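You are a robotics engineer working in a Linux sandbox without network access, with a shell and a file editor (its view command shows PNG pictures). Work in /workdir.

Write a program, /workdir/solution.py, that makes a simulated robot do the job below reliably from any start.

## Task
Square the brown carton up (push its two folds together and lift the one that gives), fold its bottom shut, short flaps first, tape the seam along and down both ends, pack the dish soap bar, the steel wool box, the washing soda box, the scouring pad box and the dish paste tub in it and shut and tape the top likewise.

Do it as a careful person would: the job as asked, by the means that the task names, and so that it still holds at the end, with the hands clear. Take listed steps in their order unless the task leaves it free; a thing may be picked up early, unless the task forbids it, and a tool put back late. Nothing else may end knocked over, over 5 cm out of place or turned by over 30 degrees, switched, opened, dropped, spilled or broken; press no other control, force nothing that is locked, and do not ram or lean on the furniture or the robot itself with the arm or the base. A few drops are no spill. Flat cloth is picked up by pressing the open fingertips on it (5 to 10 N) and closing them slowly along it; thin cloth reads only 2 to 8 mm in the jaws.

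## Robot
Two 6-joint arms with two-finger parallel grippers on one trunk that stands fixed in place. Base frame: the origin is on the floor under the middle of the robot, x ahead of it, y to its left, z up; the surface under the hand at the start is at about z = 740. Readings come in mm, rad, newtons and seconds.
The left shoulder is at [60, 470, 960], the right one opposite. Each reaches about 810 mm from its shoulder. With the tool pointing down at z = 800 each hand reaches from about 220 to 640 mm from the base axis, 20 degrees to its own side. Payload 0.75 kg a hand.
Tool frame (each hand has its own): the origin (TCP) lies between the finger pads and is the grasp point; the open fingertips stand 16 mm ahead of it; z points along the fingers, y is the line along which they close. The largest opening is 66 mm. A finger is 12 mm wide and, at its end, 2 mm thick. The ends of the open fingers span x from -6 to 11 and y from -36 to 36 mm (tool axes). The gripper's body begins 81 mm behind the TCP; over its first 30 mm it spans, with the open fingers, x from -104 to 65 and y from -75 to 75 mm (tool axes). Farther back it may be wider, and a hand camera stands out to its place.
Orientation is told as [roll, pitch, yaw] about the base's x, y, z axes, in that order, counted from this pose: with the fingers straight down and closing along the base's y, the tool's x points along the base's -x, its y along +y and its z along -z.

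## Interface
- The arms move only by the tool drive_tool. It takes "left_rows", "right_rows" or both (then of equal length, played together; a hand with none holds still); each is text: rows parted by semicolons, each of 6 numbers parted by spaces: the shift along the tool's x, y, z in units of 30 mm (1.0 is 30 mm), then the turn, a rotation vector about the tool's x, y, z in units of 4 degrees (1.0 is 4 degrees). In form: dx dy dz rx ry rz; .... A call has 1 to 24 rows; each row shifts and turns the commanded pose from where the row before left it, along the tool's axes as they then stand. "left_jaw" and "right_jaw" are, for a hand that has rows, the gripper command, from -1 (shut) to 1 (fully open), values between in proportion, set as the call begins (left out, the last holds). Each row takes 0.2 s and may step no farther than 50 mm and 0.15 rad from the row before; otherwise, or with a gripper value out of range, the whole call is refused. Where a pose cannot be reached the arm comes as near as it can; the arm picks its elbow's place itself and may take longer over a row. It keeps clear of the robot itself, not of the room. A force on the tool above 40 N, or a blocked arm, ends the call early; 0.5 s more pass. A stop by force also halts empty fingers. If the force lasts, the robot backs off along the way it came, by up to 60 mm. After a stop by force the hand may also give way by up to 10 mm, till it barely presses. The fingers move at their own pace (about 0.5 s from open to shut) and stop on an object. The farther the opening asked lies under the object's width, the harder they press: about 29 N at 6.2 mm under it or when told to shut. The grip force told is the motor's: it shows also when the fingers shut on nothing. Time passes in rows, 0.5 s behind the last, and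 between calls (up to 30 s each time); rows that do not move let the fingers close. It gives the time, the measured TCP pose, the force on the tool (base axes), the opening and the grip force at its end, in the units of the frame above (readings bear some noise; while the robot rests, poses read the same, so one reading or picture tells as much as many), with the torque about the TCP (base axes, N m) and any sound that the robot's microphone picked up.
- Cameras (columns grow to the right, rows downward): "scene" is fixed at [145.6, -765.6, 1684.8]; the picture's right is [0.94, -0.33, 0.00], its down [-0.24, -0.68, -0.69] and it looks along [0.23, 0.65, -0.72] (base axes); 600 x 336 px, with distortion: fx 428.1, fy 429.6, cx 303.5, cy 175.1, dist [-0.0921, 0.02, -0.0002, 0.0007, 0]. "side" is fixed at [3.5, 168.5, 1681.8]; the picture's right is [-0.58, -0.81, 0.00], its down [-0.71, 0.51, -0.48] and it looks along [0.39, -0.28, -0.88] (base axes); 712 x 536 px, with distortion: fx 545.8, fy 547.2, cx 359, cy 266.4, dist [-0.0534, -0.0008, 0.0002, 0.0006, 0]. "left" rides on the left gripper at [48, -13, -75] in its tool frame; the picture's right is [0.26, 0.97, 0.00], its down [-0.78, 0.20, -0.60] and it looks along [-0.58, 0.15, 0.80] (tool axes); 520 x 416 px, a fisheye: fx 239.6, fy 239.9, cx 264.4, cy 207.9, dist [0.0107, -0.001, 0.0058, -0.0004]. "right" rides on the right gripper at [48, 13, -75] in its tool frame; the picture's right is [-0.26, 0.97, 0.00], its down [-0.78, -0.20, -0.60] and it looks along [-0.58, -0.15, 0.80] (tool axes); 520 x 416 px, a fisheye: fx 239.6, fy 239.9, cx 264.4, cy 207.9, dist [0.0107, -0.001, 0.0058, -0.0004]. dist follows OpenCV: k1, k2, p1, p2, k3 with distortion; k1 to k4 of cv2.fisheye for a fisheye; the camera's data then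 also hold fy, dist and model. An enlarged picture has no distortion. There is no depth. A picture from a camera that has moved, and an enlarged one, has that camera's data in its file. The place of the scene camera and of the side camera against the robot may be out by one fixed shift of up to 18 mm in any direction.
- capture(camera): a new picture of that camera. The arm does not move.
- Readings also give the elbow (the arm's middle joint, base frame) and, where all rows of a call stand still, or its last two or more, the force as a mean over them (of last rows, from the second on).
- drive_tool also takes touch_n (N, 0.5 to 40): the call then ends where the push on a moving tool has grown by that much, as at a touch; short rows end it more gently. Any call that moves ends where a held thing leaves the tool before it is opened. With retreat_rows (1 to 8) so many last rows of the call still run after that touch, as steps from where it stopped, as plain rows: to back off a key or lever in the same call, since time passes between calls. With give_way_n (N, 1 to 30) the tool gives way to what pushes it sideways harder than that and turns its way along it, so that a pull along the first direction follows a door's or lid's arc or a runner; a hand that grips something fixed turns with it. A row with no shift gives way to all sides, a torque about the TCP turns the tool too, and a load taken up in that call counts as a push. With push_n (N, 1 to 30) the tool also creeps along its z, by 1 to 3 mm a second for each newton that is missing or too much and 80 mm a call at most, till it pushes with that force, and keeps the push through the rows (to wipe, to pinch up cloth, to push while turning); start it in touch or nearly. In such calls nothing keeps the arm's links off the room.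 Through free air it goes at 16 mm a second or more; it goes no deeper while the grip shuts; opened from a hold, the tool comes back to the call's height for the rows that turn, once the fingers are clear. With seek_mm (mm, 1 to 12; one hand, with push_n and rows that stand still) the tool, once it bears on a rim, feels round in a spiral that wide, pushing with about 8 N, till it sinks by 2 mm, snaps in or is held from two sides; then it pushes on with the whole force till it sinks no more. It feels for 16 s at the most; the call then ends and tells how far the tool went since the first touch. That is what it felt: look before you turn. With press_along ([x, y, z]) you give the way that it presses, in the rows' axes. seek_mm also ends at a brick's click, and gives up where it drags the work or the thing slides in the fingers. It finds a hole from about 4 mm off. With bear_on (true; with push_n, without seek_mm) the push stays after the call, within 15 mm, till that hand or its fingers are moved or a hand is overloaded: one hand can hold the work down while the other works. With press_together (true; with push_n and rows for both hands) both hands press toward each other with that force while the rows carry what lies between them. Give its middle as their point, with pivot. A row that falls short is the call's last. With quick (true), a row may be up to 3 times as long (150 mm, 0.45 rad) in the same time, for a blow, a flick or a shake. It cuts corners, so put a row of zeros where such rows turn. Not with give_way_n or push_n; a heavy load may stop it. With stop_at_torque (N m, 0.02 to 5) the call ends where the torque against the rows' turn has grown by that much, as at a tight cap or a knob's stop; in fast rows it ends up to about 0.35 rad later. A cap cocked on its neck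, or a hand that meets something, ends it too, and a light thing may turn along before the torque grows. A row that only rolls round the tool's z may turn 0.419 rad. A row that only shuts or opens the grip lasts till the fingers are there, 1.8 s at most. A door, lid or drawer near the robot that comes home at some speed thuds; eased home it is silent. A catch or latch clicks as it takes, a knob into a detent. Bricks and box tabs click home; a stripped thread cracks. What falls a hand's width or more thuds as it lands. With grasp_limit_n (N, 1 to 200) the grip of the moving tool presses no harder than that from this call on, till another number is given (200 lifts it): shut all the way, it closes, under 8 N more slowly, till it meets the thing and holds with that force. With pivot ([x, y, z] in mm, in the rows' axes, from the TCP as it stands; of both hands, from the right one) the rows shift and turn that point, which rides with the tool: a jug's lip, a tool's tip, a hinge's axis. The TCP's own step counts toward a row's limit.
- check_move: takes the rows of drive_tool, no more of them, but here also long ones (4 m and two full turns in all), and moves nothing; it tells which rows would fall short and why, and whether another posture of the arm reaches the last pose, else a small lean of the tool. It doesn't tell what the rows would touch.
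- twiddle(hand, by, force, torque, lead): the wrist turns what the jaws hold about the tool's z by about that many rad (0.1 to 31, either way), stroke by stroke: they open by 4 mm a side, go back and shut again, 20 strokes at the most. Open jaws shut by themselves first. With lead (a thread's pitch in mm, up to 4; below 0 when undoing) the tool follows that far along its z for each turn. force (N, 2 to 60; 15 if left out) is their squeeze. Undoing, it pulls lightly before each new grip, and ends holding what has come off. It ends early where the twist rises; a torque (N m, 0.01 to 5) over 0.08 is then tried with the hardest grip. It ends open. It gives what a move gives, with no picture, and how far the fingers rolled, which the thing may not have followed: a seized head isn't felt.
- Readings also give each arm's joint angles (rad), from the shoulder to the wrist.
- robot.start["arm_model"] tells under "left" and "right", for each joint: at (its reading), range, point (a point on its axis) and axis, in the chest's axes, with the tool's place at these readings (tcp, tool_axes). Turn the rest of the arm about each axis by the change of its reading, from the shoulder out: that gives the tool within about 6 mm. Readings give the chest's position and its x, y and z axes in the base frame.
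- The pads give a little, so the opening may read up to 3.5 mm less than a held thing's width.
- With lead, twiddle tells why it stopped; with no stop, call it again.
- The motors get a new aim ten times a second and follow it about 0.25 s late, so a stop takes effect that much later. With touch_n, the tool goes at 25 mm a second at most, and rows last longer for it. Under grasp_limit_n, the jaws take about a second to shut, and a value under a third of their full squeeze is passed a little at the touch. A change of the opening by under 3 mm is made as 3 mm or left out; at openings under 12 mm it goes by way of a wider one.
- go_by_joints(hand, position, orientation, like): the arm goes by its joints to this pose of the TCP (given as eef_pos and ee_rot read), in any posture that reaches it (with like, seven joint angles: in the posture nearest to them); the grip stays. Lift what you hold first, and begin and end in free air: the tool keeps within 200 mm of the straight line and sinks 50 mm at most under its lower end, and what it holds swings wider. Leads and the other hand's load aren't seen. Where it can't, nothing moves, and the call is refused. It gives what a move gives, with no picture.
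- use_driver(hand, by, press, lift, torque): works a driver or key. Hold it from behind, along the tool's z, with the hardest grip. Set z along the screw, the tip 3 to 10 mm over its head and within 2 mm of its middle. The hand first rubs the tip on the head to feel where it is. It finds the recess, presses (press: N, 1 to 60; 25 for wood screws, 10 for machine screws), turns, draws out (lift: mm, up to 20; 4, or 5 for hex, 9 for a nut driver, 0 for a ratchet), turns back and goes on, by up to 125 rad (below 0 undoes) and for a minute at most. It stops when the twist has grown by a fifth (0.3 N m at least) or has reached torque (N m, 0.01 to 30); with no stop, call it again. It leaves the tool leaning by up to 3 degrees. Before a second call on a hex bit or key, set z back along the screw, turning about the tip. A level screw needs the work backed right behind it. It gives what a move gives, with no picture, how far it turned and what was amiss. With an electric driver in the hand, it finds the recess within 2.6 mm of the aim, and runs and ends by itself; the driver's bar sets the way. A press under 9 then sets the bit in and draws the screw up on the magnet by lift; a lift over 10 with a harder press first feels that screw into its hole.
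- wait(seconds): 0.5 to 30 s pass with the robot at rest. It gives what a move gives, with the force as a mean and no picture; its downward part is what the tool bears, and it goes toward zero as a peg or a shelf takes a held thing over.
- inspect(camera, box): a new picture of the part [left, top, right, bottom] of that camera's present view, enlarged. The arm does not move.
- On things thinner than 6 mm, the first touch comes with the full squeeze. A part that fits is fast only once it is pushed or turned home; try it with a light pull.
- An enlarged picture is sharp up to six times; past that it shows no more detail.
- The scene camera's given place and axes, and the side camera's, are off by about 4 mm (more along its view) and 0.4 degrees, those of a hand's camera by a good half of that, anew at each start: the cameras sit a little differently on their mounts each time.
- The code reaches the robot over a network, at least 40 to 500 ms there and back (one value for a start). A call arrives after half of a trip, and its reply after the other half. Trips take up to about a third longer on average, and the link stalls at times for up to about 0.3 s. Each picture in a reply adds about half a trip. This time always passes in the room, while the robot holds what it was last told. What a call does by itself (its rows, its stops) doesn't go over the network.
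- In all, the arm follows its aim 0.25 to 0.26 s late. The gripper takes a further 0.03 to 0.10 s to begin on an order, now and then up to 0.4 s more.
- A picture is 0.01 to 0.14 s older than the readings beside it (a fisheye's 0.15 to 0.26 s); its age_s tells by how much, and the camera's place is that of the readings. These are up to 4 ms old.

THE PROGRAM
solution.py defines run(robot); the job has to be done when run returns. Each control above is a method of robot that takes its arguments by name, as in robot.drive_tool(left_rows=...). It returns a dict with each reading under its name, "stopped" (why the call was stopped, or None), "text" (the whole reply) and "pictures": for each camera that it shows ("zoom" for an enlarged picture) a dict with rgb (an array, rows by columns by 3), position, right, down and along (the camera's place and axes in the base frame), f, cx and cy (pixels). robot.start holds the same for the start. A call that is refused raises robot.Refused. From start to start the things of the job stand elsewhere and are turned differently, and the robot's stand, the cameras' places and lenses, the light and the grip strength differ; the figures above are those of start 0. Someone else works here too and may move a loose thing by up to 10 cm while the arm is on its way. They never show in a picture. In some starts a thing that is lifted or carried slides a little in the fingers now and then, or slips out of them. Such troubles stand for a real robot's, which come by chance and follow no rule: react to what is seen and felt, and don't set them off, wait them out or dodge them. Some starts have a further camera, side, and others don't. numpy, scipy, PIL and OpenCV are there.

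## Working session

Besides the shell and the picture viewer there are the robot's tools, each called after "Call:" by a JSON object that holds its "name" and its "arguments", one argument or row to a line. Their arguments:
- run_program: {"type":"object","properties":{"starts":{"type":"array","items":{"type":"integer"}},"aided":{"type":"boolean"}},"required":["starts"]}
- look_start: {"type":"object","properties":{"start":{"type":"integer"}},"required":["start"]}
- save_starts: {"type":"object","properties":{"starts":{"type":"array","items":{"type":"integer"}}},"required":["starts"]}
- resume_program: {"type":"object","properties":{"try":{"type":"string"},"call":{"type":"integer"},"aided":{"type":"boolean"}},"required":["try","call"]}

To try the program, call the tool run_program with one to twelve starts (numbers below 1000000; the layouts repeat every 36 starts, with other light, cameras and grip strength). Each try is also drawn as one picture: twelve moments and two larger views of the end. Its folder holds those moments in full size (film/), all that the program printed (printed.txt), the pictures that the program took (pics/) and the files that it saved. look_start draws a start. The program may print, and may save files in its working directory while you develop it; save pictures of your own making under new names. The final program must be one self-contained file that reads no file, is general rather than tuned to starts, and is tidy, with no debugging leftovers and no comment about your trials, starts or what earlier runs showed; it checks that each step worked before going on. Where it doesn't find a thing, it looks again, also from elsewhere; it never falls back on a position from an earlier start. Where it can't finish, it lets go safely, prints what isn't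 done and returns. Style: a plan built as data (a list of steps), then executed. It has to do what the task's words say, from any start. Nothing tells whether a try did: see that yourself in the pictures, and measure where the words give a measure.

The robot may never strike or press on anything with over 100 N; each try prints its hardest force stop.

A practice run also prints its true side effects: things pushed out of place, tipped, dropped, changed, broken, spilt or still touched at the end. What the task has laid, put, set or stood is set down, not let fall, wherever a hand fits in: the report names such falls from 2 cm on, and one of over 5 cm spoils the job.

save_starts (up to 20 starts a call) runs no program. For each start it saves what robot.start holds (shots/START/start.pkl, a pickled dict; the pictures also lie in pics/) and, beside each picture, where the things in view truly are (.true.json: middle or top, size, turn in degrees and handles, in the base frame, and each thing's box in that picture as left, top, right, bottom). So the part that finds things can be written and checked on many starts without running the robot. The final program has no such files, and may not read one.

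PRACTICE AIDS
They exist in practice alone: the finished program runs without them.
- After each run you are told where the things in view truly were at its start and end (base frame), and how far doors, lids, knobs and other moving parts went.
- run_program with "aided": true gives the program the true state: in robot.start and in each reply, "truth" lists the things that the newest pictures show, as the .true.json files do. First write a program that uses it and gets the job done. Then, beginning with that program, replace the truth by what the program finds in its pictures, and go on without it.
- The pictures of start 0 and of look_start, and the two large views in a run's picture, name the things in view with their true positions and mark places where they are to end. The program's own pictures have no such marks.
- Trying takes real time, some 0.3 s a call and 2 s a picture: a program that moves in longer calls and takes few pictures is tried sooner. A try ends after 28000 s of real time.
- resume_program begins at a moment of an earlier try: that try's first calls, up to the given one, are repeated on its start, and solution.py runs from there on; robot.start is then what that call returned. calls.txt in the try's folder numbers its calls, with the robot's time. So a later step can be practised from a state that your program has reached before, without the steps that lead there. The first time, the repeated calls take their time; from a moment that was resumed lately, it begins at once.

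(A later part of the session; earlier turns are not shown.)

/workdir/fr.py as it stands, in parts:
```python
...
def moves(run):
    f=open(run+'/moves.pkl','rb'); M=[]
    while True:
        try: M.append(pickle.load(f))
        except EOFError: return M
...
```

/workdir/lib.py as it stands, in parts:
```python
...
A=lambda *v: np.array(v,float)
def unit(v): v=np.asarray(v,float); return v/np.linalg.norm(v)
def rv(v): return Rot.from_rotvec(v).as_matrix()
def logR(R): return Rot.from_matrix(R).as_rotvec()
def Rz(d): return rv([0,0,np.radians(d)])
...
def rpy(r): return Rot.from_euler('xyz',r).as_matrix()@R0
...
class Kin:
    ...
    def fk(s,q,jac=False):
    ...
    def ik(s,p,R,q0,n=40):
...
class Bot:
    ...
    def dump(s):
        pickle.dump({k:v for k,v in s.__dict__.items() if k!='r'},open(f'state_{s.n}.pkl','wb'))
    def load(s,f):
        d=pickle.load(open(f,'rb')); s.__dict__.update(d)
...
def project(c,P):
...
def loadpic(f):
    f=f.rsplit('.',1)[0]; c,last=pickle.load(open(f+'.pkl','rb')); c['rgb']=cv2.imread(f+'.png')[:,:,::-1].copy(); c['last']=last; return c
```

View /workdir/v/a.png

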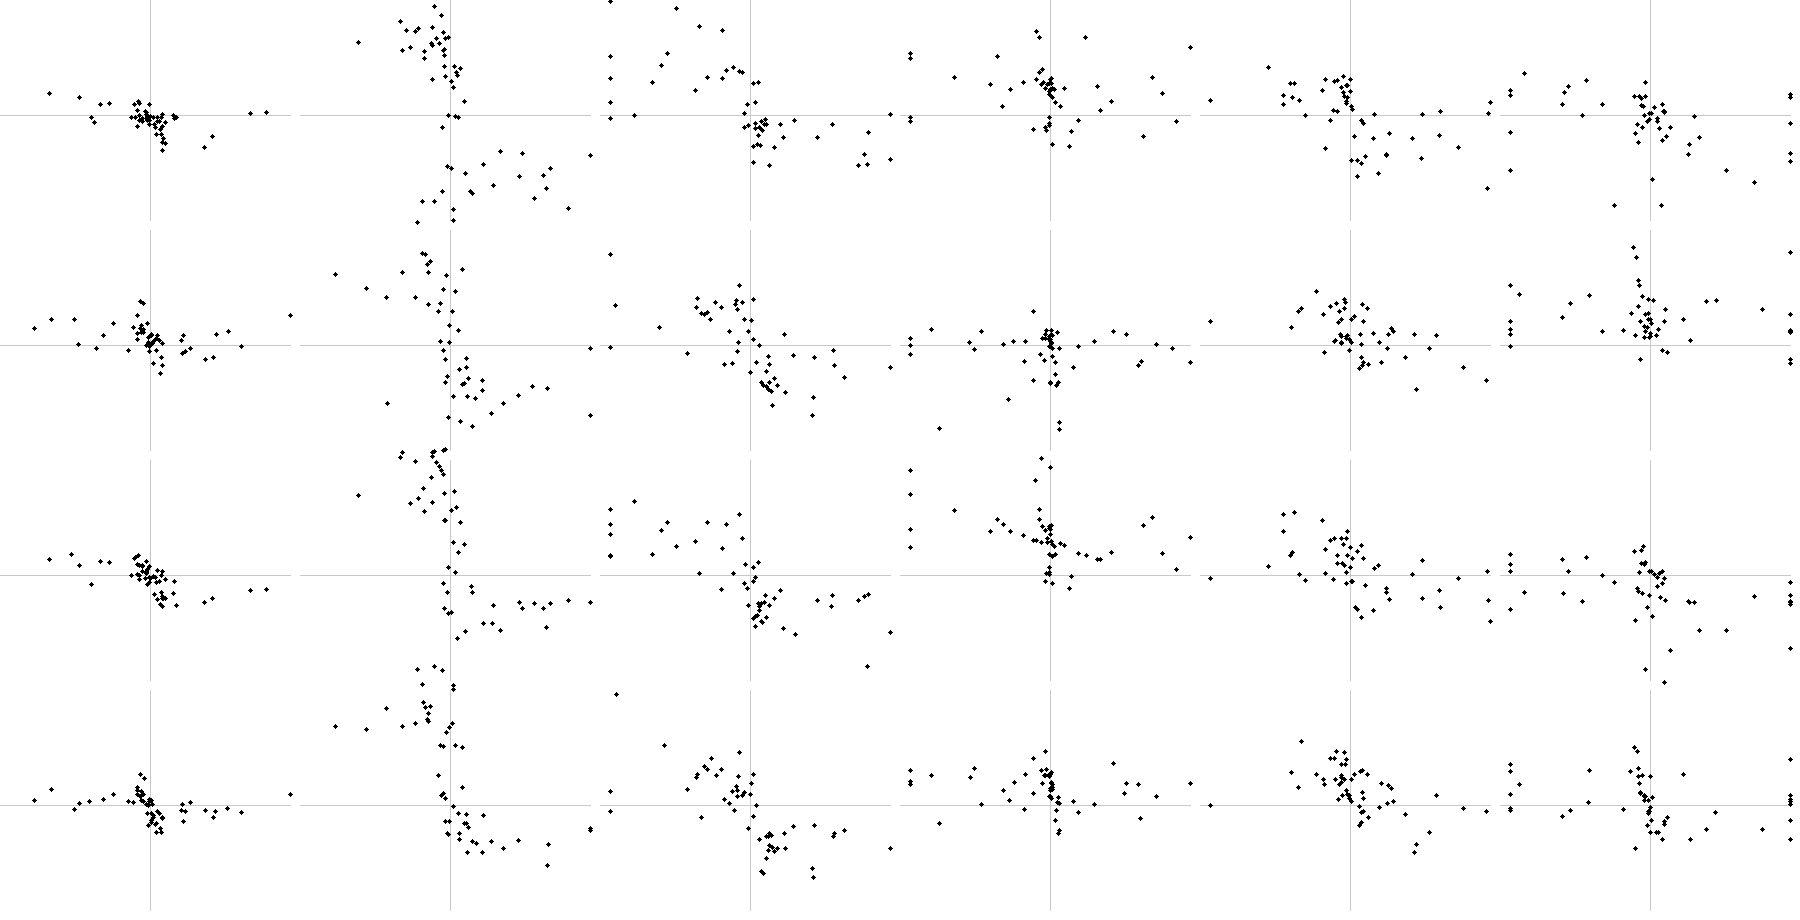

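View /workdir/v/b.png

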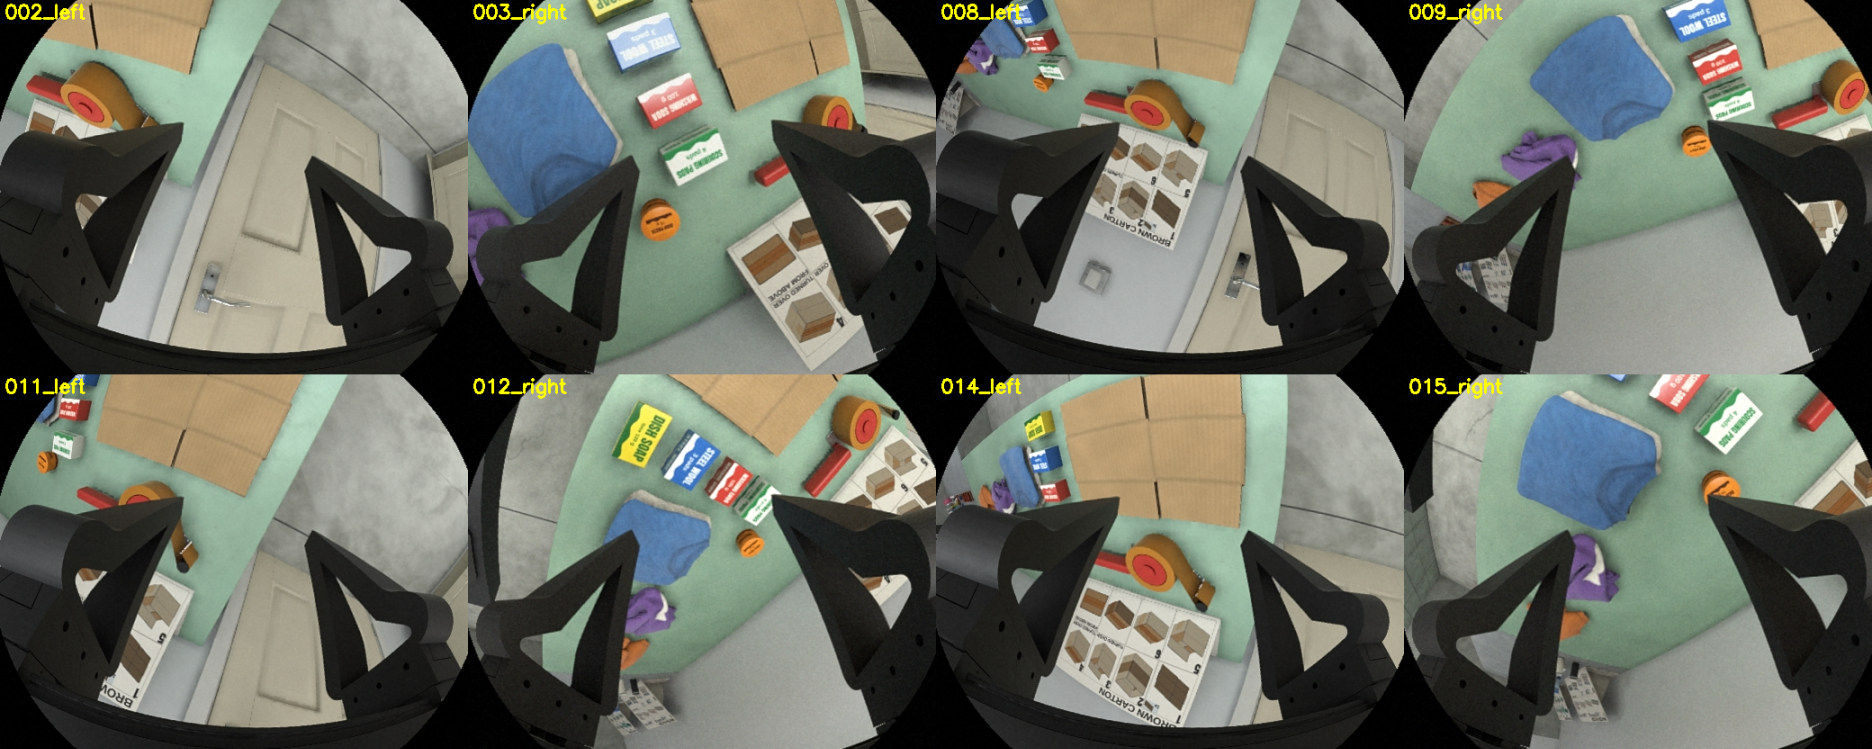

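```bash
cd /workdir; cat > ba.py <<'E'
from lib import *
import json,glob,sys
from scipy.optimize import least_squares
from scipy.ndimage import map_coordinates
def truth(s):
    T={}
    for f in glob.glob(f'shots/{s}/pics/*.true.json'):
        for t in json.load(open(f))['things']: T[t['name']]=t
    return T
def segs_for(T,pos):
    S=[]
    for k,t in T.items():
        if k.split()[-1] in('bar','box'):
            R=Rz(t['yaw']); c=A(*t['centre']); h=A(*t['size'])/2; v=R.T@(pos-c)
            vis=lambda ax,sg: sg*v[ax]>h[ax]+3
            for ax in range(3):
                a,b_=[i for i in range(3) if i!=ax]
                for sa in(-1,1):
                    for sb in(-1,1):
                        if vis(a,sa)!=vis(b_,sb):
                            p=np.zeros(3); p[a]=sa*h[a]; p[b_]=sb*h[b_]; e=np.zeros(3); e[ax]=h[ax]
                            S.append((c+R@(p-e*.85),c+R@(p+e*.85)))
    c=A(441,0,0)
    for sx in(-1,1):
        S.append((c+A(sx*120.5,-160,750.5),c+A(sx*120.5,20,753.5)))
        S.append((c+A(sx*120.5,40,742),c+A(sx*120.5,160,742)))
        S.append((c+A(sx*58,-167,750),c+A(sx*115,-167,750)))
    S.append((c+A(-45,-171,750),c+A(45,-171,750)))
    S.append((c+A(-45,171,745),c+A(45,171,745)))
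    return S
def samples(S,step=8):
    P=[];D=[]
    for a,b in S:
        n=max(2,int(np.linalg.norm(b-a)/step))
        for t in np.linspace(0,1,n): P.append(a+(b-a)*t); D.append(unit(b-a))
    return np.array(P),np.array(D)
def moved(c,x,p):
    R=rv(x[:3]); return dict(c,position=p+R@(c['position']-p)+x[3:],right=R@c['right'],down=R@c['down'],along=R@c['along'])
def fitview(c,h,T,x0=None):
    p=np.array(c['last'][h+'_eef_pos']); P,D=samples(segs_for(T,c['position']))
    rgb=cv2.GaussianBlur(c['rgb'].astype(np.float32),(0,0),0.8); L=np.log(rgb+12)
    F=np.stack([L[...,0]-L[...,1],L[...,2]-L[...,1],L[...,1]*0.35],-1)
    dark=cv2.dilate((rgb.max(2)<62).astype(np.uint8),np.ones((7,7)))
    dark=cv2.morphologyEx(dark,cv2.MORPH_OPEN,np.ones((15,15)))
    G=np.sqrt((cv2.Sobel(F,-1,1,0)**2+cv2.Sobel(F,-1,0,1)**2).sum(2))/8; G=np.minimum(G,0.06)*(1-dark)
    Gb=cv2.GaussianBlur(G,(0,0),2.)
    if x0 is None:
        best=[]
        g=np.radians(np.arange(-7,7.1,1.0))
        for a in g:
            for b in g:
                for e in g[::2]:
                    x=A(a,b,e,0,0,0); uv=project(moved(c,x,p),P[::2])
                    best.append((map_coordinates(Gb,uv.T[::-1],order=0).sum(),tuple(x)))
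        x=np.array(max(best)[1])
    else: x=x0.copy()
    for rg in(7,5,4,3,2):
        cc=moved(c,x,p); uv=project(cc,P); t=project(cc,P+D)-uv; t/=np.linalg.norm(t,axis=1)[:,None]; n=t[:,::-1]*[1,-1]
        o=np.arange(-rg-1,rg+1.1,0.5); X=(uv[:,None]+n[:,None]*o[None,:,None]).astype(np.float32)
        pr=cv2.remap(F,X[...,0],X[...,1],cv2.INTER_LINEAR,borderValue=np.nan); dk=cv2.remap(dark,X[...,0],X[...,1],0,borderValue=1).max(1)
        g=np.nan_to_num(np.linalg.norm(pr[:,4:]-pr[:,:-4],axis=2))*np.exp(-(o[2:-2]/rg)**2/2); k=g.argmax(1)
        w=np.where(g>0.7*g.max(1)[:,None],g,0)*(abs(np.arange(g.shape[1])-k[:,None])<4); off=(w*o[2:-2]).sum(1)/(w.sum(1)+1e-9)
        ok=(g.max(1)>0.05)&(dk==0)
        if ok.sum()<25: return None
        tg=(uv+n*off[:,None])[ok]
        f=lambda x: np.r_[((project(moved(c,x,p),P[ok])-tg)*n[ok]).sum(1),x[3:]/15]
        r=least_squares(f,x,loss='cauchy',f_scale=0.7,x_scale=[.01]*3+[5]*3); x=r.x
    cov=np.linalg.inv(r.jac.T@r.jac)
    return x,ok.sum(),np.median(abs(r.fun)),np.sqrt(np.diag(cov)),(P[ok],tg,n[ok])
if __name__=='__main__':
  for run,s in(('runs/009_start20',20),('runs/009_start17',17)):
    T=truth(s); out=[]
    for h in('right','left'):
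        for f in sorted(glob.glob(f'{run}/*_{h}.pkl')):
            c=loadpic(f); r=fitview(c,h,T)
            if r is None: continue
            x,n,e,sd,obs=r; R=rpy(c['last'][h+'_ee_rot']); q=np.array(c['last'][h+'_joint angles'])[[0,1,3,4,5,6]]
            out.append((h,f,x,n,e,sd,obs,q))
            if n>60 and e<0.5: print(s,h[0],f[-13:-9],n,f'{e:.2f}','rot',np.degrees(x[:3]),'tool',np.degrees(R.T@x[:3]),'dp',x[3:],'sd',sd[3:].max().round(1),'q',q)
    pickle.dump(out,open(f'ba{s}.pkl','wb'))
E
time python3 ba.py
```

```text
20 r 003_ 167 0.26 rot [-0.5 -0.2  0.2] tool [ 0.5 -0.1 -0.3] dp [ 3.5  1.6 -3.3] sd 1.6 q [0.2 0.5 1.3 0.5 1.4 0.2]
20 r 009_ 114 0.23 rot [0.8 2.6 0.7] tool [-0.3  2.8 -0.6] dp [14.3 -7.  10.7] sd 2.6 q [ 0.5 -0.1  1.9 -0.2  1.1  0.8]
20 r 012_ 168 0.26 rot [-0.1  0.5  0.3] tool [ 0.3  0.4 -0.3] dp [6.  0.4 5.5] sd 1.7 q [ 0.8 -0.1  2.  -0.3  1.   1.6]
20 r 021_ 161 0.28 rot [ 1.  -0.   0.2] tool [-0.6  0.8 -0.3] dp [ 3.  -5.1 -7.9] sd 1.7 q [0.2 0.5 1.2 0.4 1.4 1. ]
20 r 027_ 189 0.25 rot [-0.4  0.5  0.2] tool [ 0.2  0.6 -0.1] dp [5.  4.9 3.5] sd 0.7 q [ 0.6 -0.1  2.3  0.   0.5  0.4]
20 r 033_ 173 0.24 rot [-0.6  0.3  0.3] tool [ 0.6  0.2 -0.2] dp [5.3 2.5 1.5] sd 0.9 q [0.4 0.  2.  0.5 0.6 0.4]
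20 r 036_ 153 0.25 rot [-0.2  0.8  0.5] tool [ 0.5  0.8 -0.2] dp [ 6.  -0.9  5.3] sd 1.3 q [ 0.3 -0.2  2.3  0.5  0.4  0.4]
20 r 039_ 162 0.26 rot [-0.4 -0.3  0.3] tool [ 0.3  0.  -0.5] dp [ 2.4  3.  -1.2] sd 0.9 q [ 0.1  0.1  2.1  0.7  0.7 -0.8]
20 r 045_ 81 0.26 rot [-0.4 -0.3  0.4] tool [-0.2 -0.3 -0.6] dp [ 3.4 -0.2  0.4] sd 3.1 q [ 0.5  0.   2.1 -0.5  0.6  1.9]
20 r 048_ 217 0.23 rot [-0.4  0.1 -0.2] tool [0.4 0.1 0.2] dp [ 4.9  4.  -0.7] sd 1.2 q [ 0.4 -0.2  2.1  0.4  1.1  0.1]
20 r 051_ 87 0.26 rot [-0.4  0.1  0.4] tool [ 0.3  0.  -0.5] dp [ 6.2  0.8 -0.7] sd 3.8 q [ 0.5  0.3  1.5 -0.1  1.   1. ]
20 r 057_ 179 0.26 rot [-0.9  0.3  0.4] tool [ 0.8  0.5 -0.4] dp [4.5 1.3 5.1] sd 1.5 q [ 0.1 -0.2  2.1  0.5  1.  -0.1]
20 r 060_ 153 0.24 rot [-0.3 -0.2  0.1] tool [ 0.3 -0.  -0.2] dp [ 2.9  3.7 -2.2] sd 1.1 q [ 0.1  0.5  1.3  0.4  1.3 -0.5]
20 r 063_ 124 0.23 rot [-0.9 -0.8  0.4] tool [ 0.1 -0.8 -0.9] dp [ 2.1  3.1 -3.2] sd 2.9 q [0.4 0.4 1.4 0.4 0.8 1.1]
20 r 069_ 143 0.23 rot [-0.4 -0.7  0.2] tool [ 0.5 -0.6 -0.2] dp [ 3.6  2.9 -3.7] sd 0.6 q [0.5 0.2 2.  0.  1.  0.3]
20 r 072_ 207 0.27 rot [-0.5  0.7 -0.1] tool [ 0.3  0.8 -0. ] dp [8.  6.3 1.6] sd 1.1 q [ 0.9  0.2  1.6 -0.2  1.3  0.7]
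20 r 075_ 168 0.29 rot [-0.7  0.1  0. ] tool [ 0.7 -0.   0. ] dp [ 3.9  0.4 -1. ] sd 1.1 q [ 0.2 -0.1  2.1  0.4  1.1  0.2]
20 r 081_ 181 0.40 rot [-0.4  0.1  0.2] tool [ 0.2  0.2 -0.3] dp [4.6 2.7 0.4] sd 1.1 q [ 0.4 -0.2  2.2  0.1  0.8  0.1]
20 r 084_ 162 0.26 rot [-0.3 -0.2  0.5] tool [ 0.2  0.  -0.6] dp [ 4.   1.6 -2.2] sd 0.6 q [0.3 0.2 1.9 0.7 0.8 0.1]
20 r 087_ 176 0.27 rot [-0.1  0.8  0.5] tool [-0.6  0.3 -0.7] dp [2.8 4.4 2.7] sd 1.0 q [ 0.8 -0.   2.3 -0.6  0.8  0.3]
20 r 093_ 127 0.28 rot [-0.4  0.3  0.4] tool [ 0.4  0.1 -0.5] dp [5.9 1.  1. ] sd 1.3 q [ 0.6  0.1  1.8 -0.2  0.9  1.3]
20 r 096_ 198 0.27 rot [-0.8  0.   0.1] tool [ 0.4  0.7 -0. ] dp [ 1.5  5.8 -0.8] sd 0.9 q [ 0.3  0.2  1.8  0.6  1.1 -0.8]
20 r 099_ 102 0.33 rot [-0.1 -0.9  0.5] tool [ 0.2 -0.9 -0.5] dp [0.6 4.4 2.6] sd 1.7 q [ 0.7  0.1  1.9 -0.4  0.8  0.6]
20 r 105_ 204 0.26 rot [-0.4 -0.   0.1] tool [ 0.3  0.1 -0.2] dp [ 3.9  3.3 -0.7] sd 1.1 q [ 0.3 -0.2  2.2  0.7  0.9 -0.4]
20 l /002 77 0.19 rot [ 9.7 47.1  1.8] tool [-16.7  45.2   0.8] dp [192.5   1.4 557. ] sd 39.8 q [ 0.6  0.2  2.  -0.6  0.5  1.3]
20 l /008 143 0.25 rot [-0.6 -0.7  1.4] tool [-0.4 -1.1 -1.1] dp [-1.8 -6.9  0.8] sd 4.3 q [ 0.8 -0.1  2.  -0.2  0.6  0.7]
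20 l /011 130 0.21 rot [ 1.6 -0.5  2.5] tool [-1.3 -1.3 -2.4] dp [ 2.7 -2.  -6.5] sd 6.1 q [0.4 0.6 0.9 0.3 1.6 0.5]
20 l /014 162 0.24 rot [2.1 0.3 1.7] tool [-2.2  0.3 -1.7] dp [-0.2 -4.4 -2.7] sd 2.4 q [ 0.5  0.3  1.5  0.5  1.1 -0.1]
20 l /044 167 0.26 rot [-0.9 -0.8  0.6] tool [-0.  -1.1 -0.7] dp [ -3.  -11.6  -2.3] sd 1.6 q [ 0.7 -0.1  2.3 -0.4  0.3  0.5]
20 l /047 91 0.21 rot [ 0.1 -0.2  1.8] tool [-0.5 -0.4 -1.7] dp [ 6.6 -1.6 -5.5] sd 6.5 q [0.6 0.5 1.2 0.  1.2 0.6]
20 l /050 135 0.23 rot [1.9 0.9 0.4] tool [-2.  -0.4 -0.6] dp [-0.9 -5.8  1.1] sd 1.9 q [0.4 0.1 2.2 0.9 0.7 0.1]
20 l /062 153 0.26 rot [ 0.8 -0.8  1.4] tool [-0.7 -1.3 -1.1] dp [ 2.  -3.5 -1.4] sd 0.9 q [0.8 0.4 1.7 0.2 0.9 0.8]
20 l /068 125 0.19 rot [ 2.4 -1.2  2.6] tool [-2.7 -0.7 -2.5] dp [-2.5 -6.1 -0.5] sd 2.7 q [0.5 0.6 1.1 0.2 1.5 0.1]
20 l /074 167 0.26 rot [2.4 1.1 1.2] tool [-2.2  0.8 -1.7] dp [-0.5 -5.5 -1.9] sd 1.9 q [ 0.3  0.2  1.9  0.7  1.  -0.2]
20 l /086 88 0.23 rot [ 1.  -1.7  2.2] tool [-1.9  0.1 -2.2] dp [-0.8 -5.  -0.6] sd 3.0 q [ 0.8  0.7  1.  -0.1  1.4 -0.2]
17 r 003_ 171 0.25 rot [ 0.4 -0.9  1.3] tool [-0.3 -0.2 -1.5] dp [-1.   2.2  2.7] sd 1.5 q [0.2 0.5 1.3 0.5 1.4 0.2]
17 r 009_ 117 0.24 rot [0.6 1.  2.2] tool [-1.   1.1 -2. ] dp [-0.9 -3.1  5.7] sd 3.9 q [ 0.5 -0.1  1.9 -0.2  1.1  0.8]
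17 r 012_ 171 0.27 rot [-0.4  0.6  1.6] tool [ 0.3  0.7 -1.7] dp [0.3 4.3 3.3] sd 1.6 q [ 0.8 -0.1  2.  -0.3  1.   1.6]
17 r 015_ 64 0.21 rot [-0.2  2.2  2. ] tool [ 1.3  1.4 -2.2] dp [8.  5.3 4.9] sd 5.7 q [ 0.3  0.4  1.3 -0.1  1.5  1.1]
17 r 021_ 175 0.38 rot [ 0.4 -1.6  1.3] tool [-0.9 -0.4 -1.8] dp [-1.7  3.4  1.8] sd 1.8 q [0.2 0.5 1.2 0.4 1.4 1.1]
17 r 024_ 174 0.28 rot [ 0.2 -0.1  1.5] tool [-0.2  0.  -1.5] dp [-2.   2.4  1.8] sd 1.7 q [ 0.2  0.4  1.3  0.1  1.4 -0.2]
17 r 027_ 176 0.39 rot [-0.6 -0.   1.1] tool [ 0.   0.4 -1.2] dp [-0.4  2.   1.2] sd 1.1 q [ 0.6 -0.1  2.3  0.1  0.4  0.4]
17 r 033_ 180 0.25 rot [-0.5 -0.9  1. ] tool [-0.  -0.3 -1.4] dp [-1.   1.9  3. ] sd 1.0 q [0.4 0.  2.  0.5 0.6 0.4]
17 r 036_ 151 0.25 rot [-0.9 -0.4  0.9] tool [ 0.2 -0.1 -1.3] dp [-0.2  1.   4.6] sd 1.5 q [ 0.3 -0.2  2.3  0.5  0.4  0.4]
17 r 039_ 165 0.24 rot [-0.3 -1.4  1. ] tool [ 0.3 -0.7 -1.5] dp [-2.6 -0.4 -1.6] sd 0.8 q [ 0.1  0.1  2.1  0.7  0.7 -0.8]
17 r 045_ 84 0.24 rot [-1.  -0.2  1.5] tool [-0.1 -0.2 -1.8] dp [-0.6  3.7  0.5] sd 3.0 q [ 0.5  0.   2.1 -0.5  0.6  1.9]
17 r 048_ 212 0.27 rot [ 0.3 -0.7  1.2] tool [-0.4 -0.2 -1.3] dp [-0.1  2.6  0.5] sd 1.6 q [ 0.4 -0.2  2.1  0.4  1.1  0.1]
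17 r 051_ 96 0.25 rot [-0.8  0.7  1.7] tool [ 0.6  0.8 -1.8] dp [2.6 5.7 3.5] sd 2.8 q [ 0.5  0.3  1.5 -0.1  1.   1. ]
17 r 057_ 180 0.26 rot [-0.4 -0.8  1.1] tool [-0.  -0.2 -1.4] dp [-1.8  1.1  4.7] sd 1.5 q [ 0.1 -0.2  2.1  0.5  1.  -0.1]
17 r 060_ 171 0.26 rot [ 0.2 -1.4  1.1] tool [ 0.1 -0.8 -1.6] dp [-4.8  0.8  2. ] sd 1.5 q [ 0.1  0.5  1.3  0.4  1.3 -0.5]
17 r 063_ 139 0.26 rot [ 0.  -1.9  1.4] tool [-1.2 -0.3 -2. ] dp [-3.3  1.6  2.9] sd 2.1 q [0.4 0.4 1.4 0.4 0.9 1.1]
17 r 069_ 147 0.29 rot [ 0.4 -0.2  1.4] tool [-0.3 -0.3 -1.4] dp [-2.2  2.  -1. ] sd 0.7 q [0.5 0.2 2.  0.  1.  0.3]
17 r 072_ 199 0.28 rot [-0.2  0.9  1.6] tool [-0.3  0.8 -1.7] dp [ 0.3  4.  -0.7] sd 1.5 q [ 0.9  0.2  1.6 -0.2  1.3  0.7]
17 r 075_ 183 0.28 rot [ 0.3 -0.8  1.2] tool [-0.3 -0.3 -1.4] dp [0.2 2.5 1.8] sd 1.0 q [ 0.1 -0.1  2.1  0.4  1.1  0.2]
17 r 081_ 199 0.35 rot [-0.3 -0.5  1.3] tool [-0.1 -0.2 -1.4] dp [-1.1  2.2 -0.3] sd 1.0 q [ 0.4 -0.2  2.2  0.1  0.8  0.1]
17 r 084_ 172 0.26 rot [-0.3 -1.1  0.9] tool [-0.  -0.4 -1.4] dp [-0.8  0.7  2.4] sd 0.9 q [0.3 0.2 1.9 0.7 0.8 0.1]
17 r 087_ 142 0.28 rot [-0.3  1.2  2. ] tool [-1.   0.2 -2.2] dp [-3.4 -3.   0.8] sd 1.4 q [ 0.8 -0.   2.3 -0.5  0.8  0.3]
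17 r 093_ 135 0.25 rot [-0.3  0.   1.8] tool [-0.3  0.2 -1.8] dp [-1.7  3.2  0.8] sd 1.4 q [ 0.6  0.1  1.8 -0.2  0.9  1.2]
17 r 096_ 208 0.25 rot [ 0.2 -1.3  1. ] tool [ 0.4 -0.4 -1.5] dp [-3.4  0.3 -0.3] sd 0.9 q [ 0.3  0.2  1.8  0.6  1.1 -0.8]
17 r 099_ 145 0.24 rot [-0.6  0.7  1.7] tool [-0.3  0.6 -1.8] dp [-3.1  1.7  1.2] sd 1.2 q [ 0.7  0.1  1.9 -0.4  0.8  0.6]
17 r 105_ 180 0.25 rot [ 0.  -1.2  0.9] tool [-0.1 -0.5 -1.4] dp [-0.7  0.4  0.2] sd 1.2 q [ 0.3 -0.2  2.2  0.7  0.9 -0.4]
17 l /008 154 0.28 rot [-0.5 -0.2  2.8] tool [-1.2 -0.9 -2.4] dp [-8.3 -7.1  2.2] sd 5.3 q [ 0.8 -0.1  2.  -0.2  0.6  0.7]
17 l /011 150 0.23 rot [1.8 0.5 3.8] tool [-1.5 -0.7 -3.9] dp [ 0.6 -0.8 -4.7] sd 5.5 q [0.4 0.6 1.  0.3 1.6 0.5]
17 l /014 140 0.19 rot [1.9 1.7 2.9] tool [-1.8  0.8 -3.4] dp [ 3.  -2.2 -4.9] sd 2.5 q [ 0.5  0.3  1.5  0.5  1.1 -0.1]
17 l /026 61 0.04 rot [ 1.8 -1.3  3.9] tool [-1.2 -1.7 -4. ] dp [-1.5 -2.4 -2.6] sd 5.0 q [0.6 0.8 0.7 0.1 1.7 0.8]
17 l /044 131 0.27 rot [-1.4 -0.1  2.2] tool [-0.3 -0.7 -2.5] dp [-2.6 -8.  -4. ] sd 2.0 q [ 0.7 -0.1  2.3 -0.4  0.3  0.5]
17 l /047 127 0.23 rot [ 0.3 -0.8  3.5] tool [-1.  -1.3 -3.2] dp [-1.  -1.7 -4.4] sd 5.0 q [0.6 0.5 1.2 0.  1.2 0.6]
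17 l /050 151 0.25 rot [1.5 1.5 1.8] tool [-1.6 -0.5 -2.2] dp [-4.  -3.9 -3.2] sd 1.5 q [0.4 0.2 2.2 0.9 0.7 0.1]
17 l /056 64 0.24 rot [ 0.8 -1.1  3.6] tool [-2.3  0.  -3. ] dp [-3.2 -6.9  4. ] sd 9.0 q [ 0.6  0.2  1.6 -0.2  1.   0. ]
17 l /062 136 0.27 rot [0.5 0.2 3. ] tool [-0.5 -0.6 -2.9] dp [ 1.  -0.6 -3.6] sd 1.0 q [0.8 0.4 1.7 0.2 0.9 0.8]
17 l /068 101 0.05 rot [ 2.4 -0.1  3.8] tool [-2.3  0.  -3.9] dp [ 0.1 -3.7 -2.1] sd 2.5 q [0.5 0.5 1.1 0.2 1.5 0.1]
17 l /074 142 0.22 rot [2.6 2.5 2.4] tool [-2.1  1.4 -3.5] dp [ 1.7 -3.6 -3. ] sd 2.0 q [ 0.3  0.2  1.9  0.7  1.  -0.2]
17 l /086 125 0.14 rot [ 0.8 -1.6  3.4] tool [-1.7  0.2 -3.5] dp [ 1.8 -1.9 -1.7] sd 1.4 q [ 0.8  0.7  1.  -0.1  1.4 -0.2]
real	1m8.769s
user	1m6.980s
sys	0m1.120s
```

```bash
cd /workdir; cat > ba2.py <<'E'
from ba import *
for s in(20,17):
    st=pickle.load(open(f'shots/{s}/start.pkl','rb')); out=pickle.load(open(f'ba{s}.pkl','rb'))
    for h in('right','left'):
        K=Kin(st,h); V=[(loadpic(o[1]),o[6],o[7],o[2],o[5]) for o in out if o[0]==h and o[3]>85 and 0.1<o[4]<0.35 and abs(o[2][3:]).max()<20]
        def cam(c,q,x):
            p0,Ra,J,P=K.fk(q,True); r=np.hypot(*(p0-P[1])[:2])/500; r2=np.hypot(*(p0-P[2])[:2])/400
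            dq=x[:6]+A(0,x[12]*r,x[13]*r2,0,0,0)
            p1,R1=K.fk(q+dq); D=R1@rv(x[6:9])@Ra.T
            pr=np.array(c['last'][h+'_eef_pos'])
            return dict(c,position=pr+(p1-p0)+R1@x[9:12]+D@(c['position']-pr),right=D@c['right'],down=D@c['down'],along=D@c['along']),np.r_[logR(D),p1-p0+R1@x[9:12]]
        for name,pri in(('joints',A(*[.05]*6,*[1e-5]*3,*[1e-3]*3,1e-5,1e-5)),('+mount',A(*[.05]*6,*[.02]*3,*[5]*3,1e-5,1e-5)),('+flex',A(*[.05]*6,*[.02]*3,*[5]*3,.02,.02))):
            def f(z):
                x=z*pri
                return np.concatenate([((project(cam(c,q,x)[0],P)-tg)*n).sum(1) for c,(P,tg,n),q,_,_ in V]+[z*3])
            r=least_squares(f,np.zeros(14),loss='soft_l1',f_scale=0.7); x=r.x*pri
            E=np.array([xx-cam(c,q,x)[1] for c,_,q,xx,sd in V if sd[3:].max()<2])
            print(s,h,name,len(V),f'med {np.median(abs(r.fun)):.2f}','dq',np.degrees(x[:6]),'mount',np.degrees(x[6:9]),x[9:12],'flex',np.degrees(x[12:]),'| res rot',np.degrees(np.sqrt((E[:,:3]**2).mean(0))).round(2).tolist(),'pos',np.sqrt((E[:,3:]**2).mean(0)))
E
time python3 ba2.py
```

```text
20 right joints 22 med 0.81 dq [ 0.2  0.8 -0.8 -0.4 -0.  -0. ] mount [-0. -0. -0.] [-0.  0.  0.] flex [-0. -0.] | res rot [0.38, 0.59, 0.24] pos [1.8 2.5 2.8]
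20 right +mount 22 med 0.48 dq [ 0.3  0.1 -0.  -0.5 -0.3  0.2] mount [0.  0.2 0. ] [-4.3  1.2  1.7] flex [ 0. -0.] | res rot [0.36, 0.52, 0.17] pos [1.4 1.5 3. ]
20 right +flex 22 med 0.47 dq [ 0.3  0.2  0.2 -0.5 -0.2  0.2] mount [0.  0.2 0. ] [-4.5  1.1  1. ] flex [ 0.  -0.4] | res rot [0.36, 0.51, 0.16] pos [1.4 1.4 2.8]
20 left joints 10 med 0.47 dq [ 1.   0.6 -0.7 -2.1 -0.3  3.4] mount [ 0.  0. -0.] [-0. -0. -0.] flex [0. 0.] | res rot [0.42, 0.28, 0.16] pos [2.1 3.  3.3]
20 left +mount 10 med 0.40 dq [ 0.9  0.5 -0.5 -2.3 -0.3  3.4] mount [-0.2 -0.  -0.1] [-0.4 -4.6 -1.5] flex [0. 0.] | res rot [0.38, 0.3, 0.06] pos [0.8 2.1 2.5]
20 left +flex 10 med 0.40 dq [ 0.9 -0.1 -0.3 -2.3 -0.4  3.4] mount [-0.3  0.  -0.1] [-0.9 -4.9 -0.2] flex [0.3 0.2] | res rot [0.34, 0.27, 0.06] pos [0.9 1.9 2.5]
17 right joints 22 med 0.66 dq [ 0.  -0.1  0.4  0.6 -0.5 -1.9] mount [-0.  0. -0.] [0. 0. 0.] flex [ 0. -0.] | res rot [0.32, 0.3, 0.17] pos [1.8 1.5 2.9]
17 right +mount 22 med 0.46 dq [-0.3  0.   0.2  0.5 -0.5 -1.9] mount [ 0.1  0.  -0.1] [ 2.3  2.8 -0.7] flex [ 0. -0.] | res rot [0.2, 0.31, 0.17] pos [1.2 0.9 2.2]
17 right +flex 22 med 0.43 dq [-0.3 -0.3  0.5  0.5 -0.5 -1.9] mount [ 0.1  0.1 -0.1] [ 1.8  2.8 -0.6] flex [ 0.3 -0.2] | res rot [0.19, 0.31, 0.18] pos [1.2 0.9 2.1]
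17 left joints 9 med 0.58 dq [ 0.8  0.5 -0.2 -1.9 -0.3  4.6] mount [-0.  0. -0.] [0. 0. 0.] flex [-0.  0.] | res rot [0.33, 0.4, 0.26] pos [1.6 2.2 1.8]
17 left +mount 9 med 0.43 dq [ 0.7  0.3 -0.1 -1.7 -0.6  4.5] mount [-0.5  0.5 -0.1] [-0.1 -0.8  0.1] flex [-0.  0.] | res rot [0.41, 0.57, 0.09] pos [1.8 2.2 2.4]
17 left +flex 9 med 0.45 dq [ 0.8  0.  -0.4 -1.8 -0.6  4.6] mount [-0.4  0.4 -0.1] [-0.  -0.8  1.3] flex [0.1 0.6] | res rot [0.35, 0.51, 0.1] pos [1.7 2.  2. ]
real	0m44.161s
user	0m48.098s
sys	0m0.180s
```

```bash
cd /workdir
cat > fr2.py <<'E'
from fr import *
from scipy.optimize import least_squares
data=[]
for run,s in(('runs/009_start20',20),('runs/009_start17',17)):
    st=pickle.load(open(f'shots/{s}/start.pkl','rb')); M=moves(run)
    for h in('left','right'):
        K=Kin(st,h); q=K.at.copy(); Q=[];Ld=[];idx=[];Y=[]
        for n,seq,rd in M:
            for p,R in seq[h][1:]:
                q=K.ik(p,R,q)[0]; Q.append(q); pp,RR,J,P=K.fk(q,True)
                com=[(P[2]+P[1])/2,(P[2]+P[4])/2,(P[4]*1.2+pp*0.8)/2]; m=[0.8,0.9,0.9]
                g=[sum(mm*np.cross(c-P[j],[0,0,-9.81])@J[3:,j] for c,mm in list(zip(com,m))[{0:0,1:0,2:1}.get(j,2):])/1000 for j in range(6)]
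                Ld.append(g)
            idx.append(len(Q)-1); Y.append(K.ik(*rd[h][1],q)[0])
        data.append((K.at,np.array(Q),np.array(Ld),idx,np.array(Y)))
for j in range(6):
    def sim(x,D):
        r=[]
        for q0,Q,L,idx,Y in D:
            a=q0[j]; o=[]
            for qc,g in zip(Q[:,j],L[:,j]):
                d=abs(x[0]+x[1]*abs(g))/1000; c=qc+(x[2]+x[3]*g)/1000; a=min(max(a,c-d),c+d); o.append(a)
            r+=list((np.array(o)[idx]-Y[:,j])*1000)
        return np.array(r)
    r=least_squares(lambda x:np.r_[sim(x,data),x*0.1],[8.,0,0,0],loss='soft_l1',f_scale=3,diff_step=0.01)
    print(j,r.x,'rms',r.fun.std().round(1),'load',data[0][2][:,j].min().round(1),data[0][2][:,j].max().round(1))
    for d in data:
        r=least_squares(lambda x:np.r_[sim(x,[d]),x*0.1],[8.,0,0,0],loss='soft_l1',f_scale=3,diff_step=0.01); print('     ',r.x,r.fun.std().round(1))
E
python3 fr2.py
```

```text
0 [ 2.   0.  -0.3  0. ] rms 2.8 load 0.0 0.0
      [ 1.4  0.  -1.1  0. ] 2.4
      [1.6 0.  1.7 0. ] 3.0
      [ 3.1 -0.  -1.   0. ] 2.3
      [ 2.1  0.  -0.5  0. ] 2.2
1 [ 8.8  1.4 -4.9  1.8] rms 4.8 load 4.4 9.7
      [ 6.5  1.8 -7.2  1.6] 2.7
      [  9.4   1.6 -17.    4. ] 4.6
      [ 12.8   1.  -10.6   2.7] 3.3
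      [10.3  1.2 -4.8  2.4] 2.5
2 [ 3.6  1.2 -2.3  0.7] rms 5.9 load 3.0 4.2
      [ 0.3  2.1  3.7 -0.1] 5.6
      [16.  -2.3 33.7 -8.9] 5.3
      [ -7.7   4.  -27.5   7.2] 4.4
      [17.3 -2.7  4.6 -1.6] 5.1
3 [ 4.2 -8.7  3.9 -4.2] rms 6.9 load -0.3 0.3
      [  6.   -2.5   4.3 -22. ] 5.6
      [  1.6   4.2  -1.8 -14.9] 5.3
      [  5.5 -12.7   8.2   2.2] 5.5
      [0.5 7.6 4.7 0.2] 3.9
4 [ 4.3 -3.2  2.  -0.7] rms 5.1 load -0.1 0.4
      [ 6.5 -2.4 -0.7 -1.4] 4.6
      [ 3.7 -3.6  1.6  7.6] 4.3
      [  1.9  16.    3.4 -21.5] 4.4
      [  5.7 -14.5   2.5   9.5] 4.0
5 [ 3.  -0.1  0.3 -1.2] rms 7.3 load -0.0 0.0
      [ 2.5  0.1 -0.6 -0.1] 6.9
      [ 1.  -0.3  5.8 -1. ] 5.8
      [ 3.3  0.1 -2.9 -0.2] 6.2
      [ 3.7 -0.  -0.2  0.2] 5.1
```

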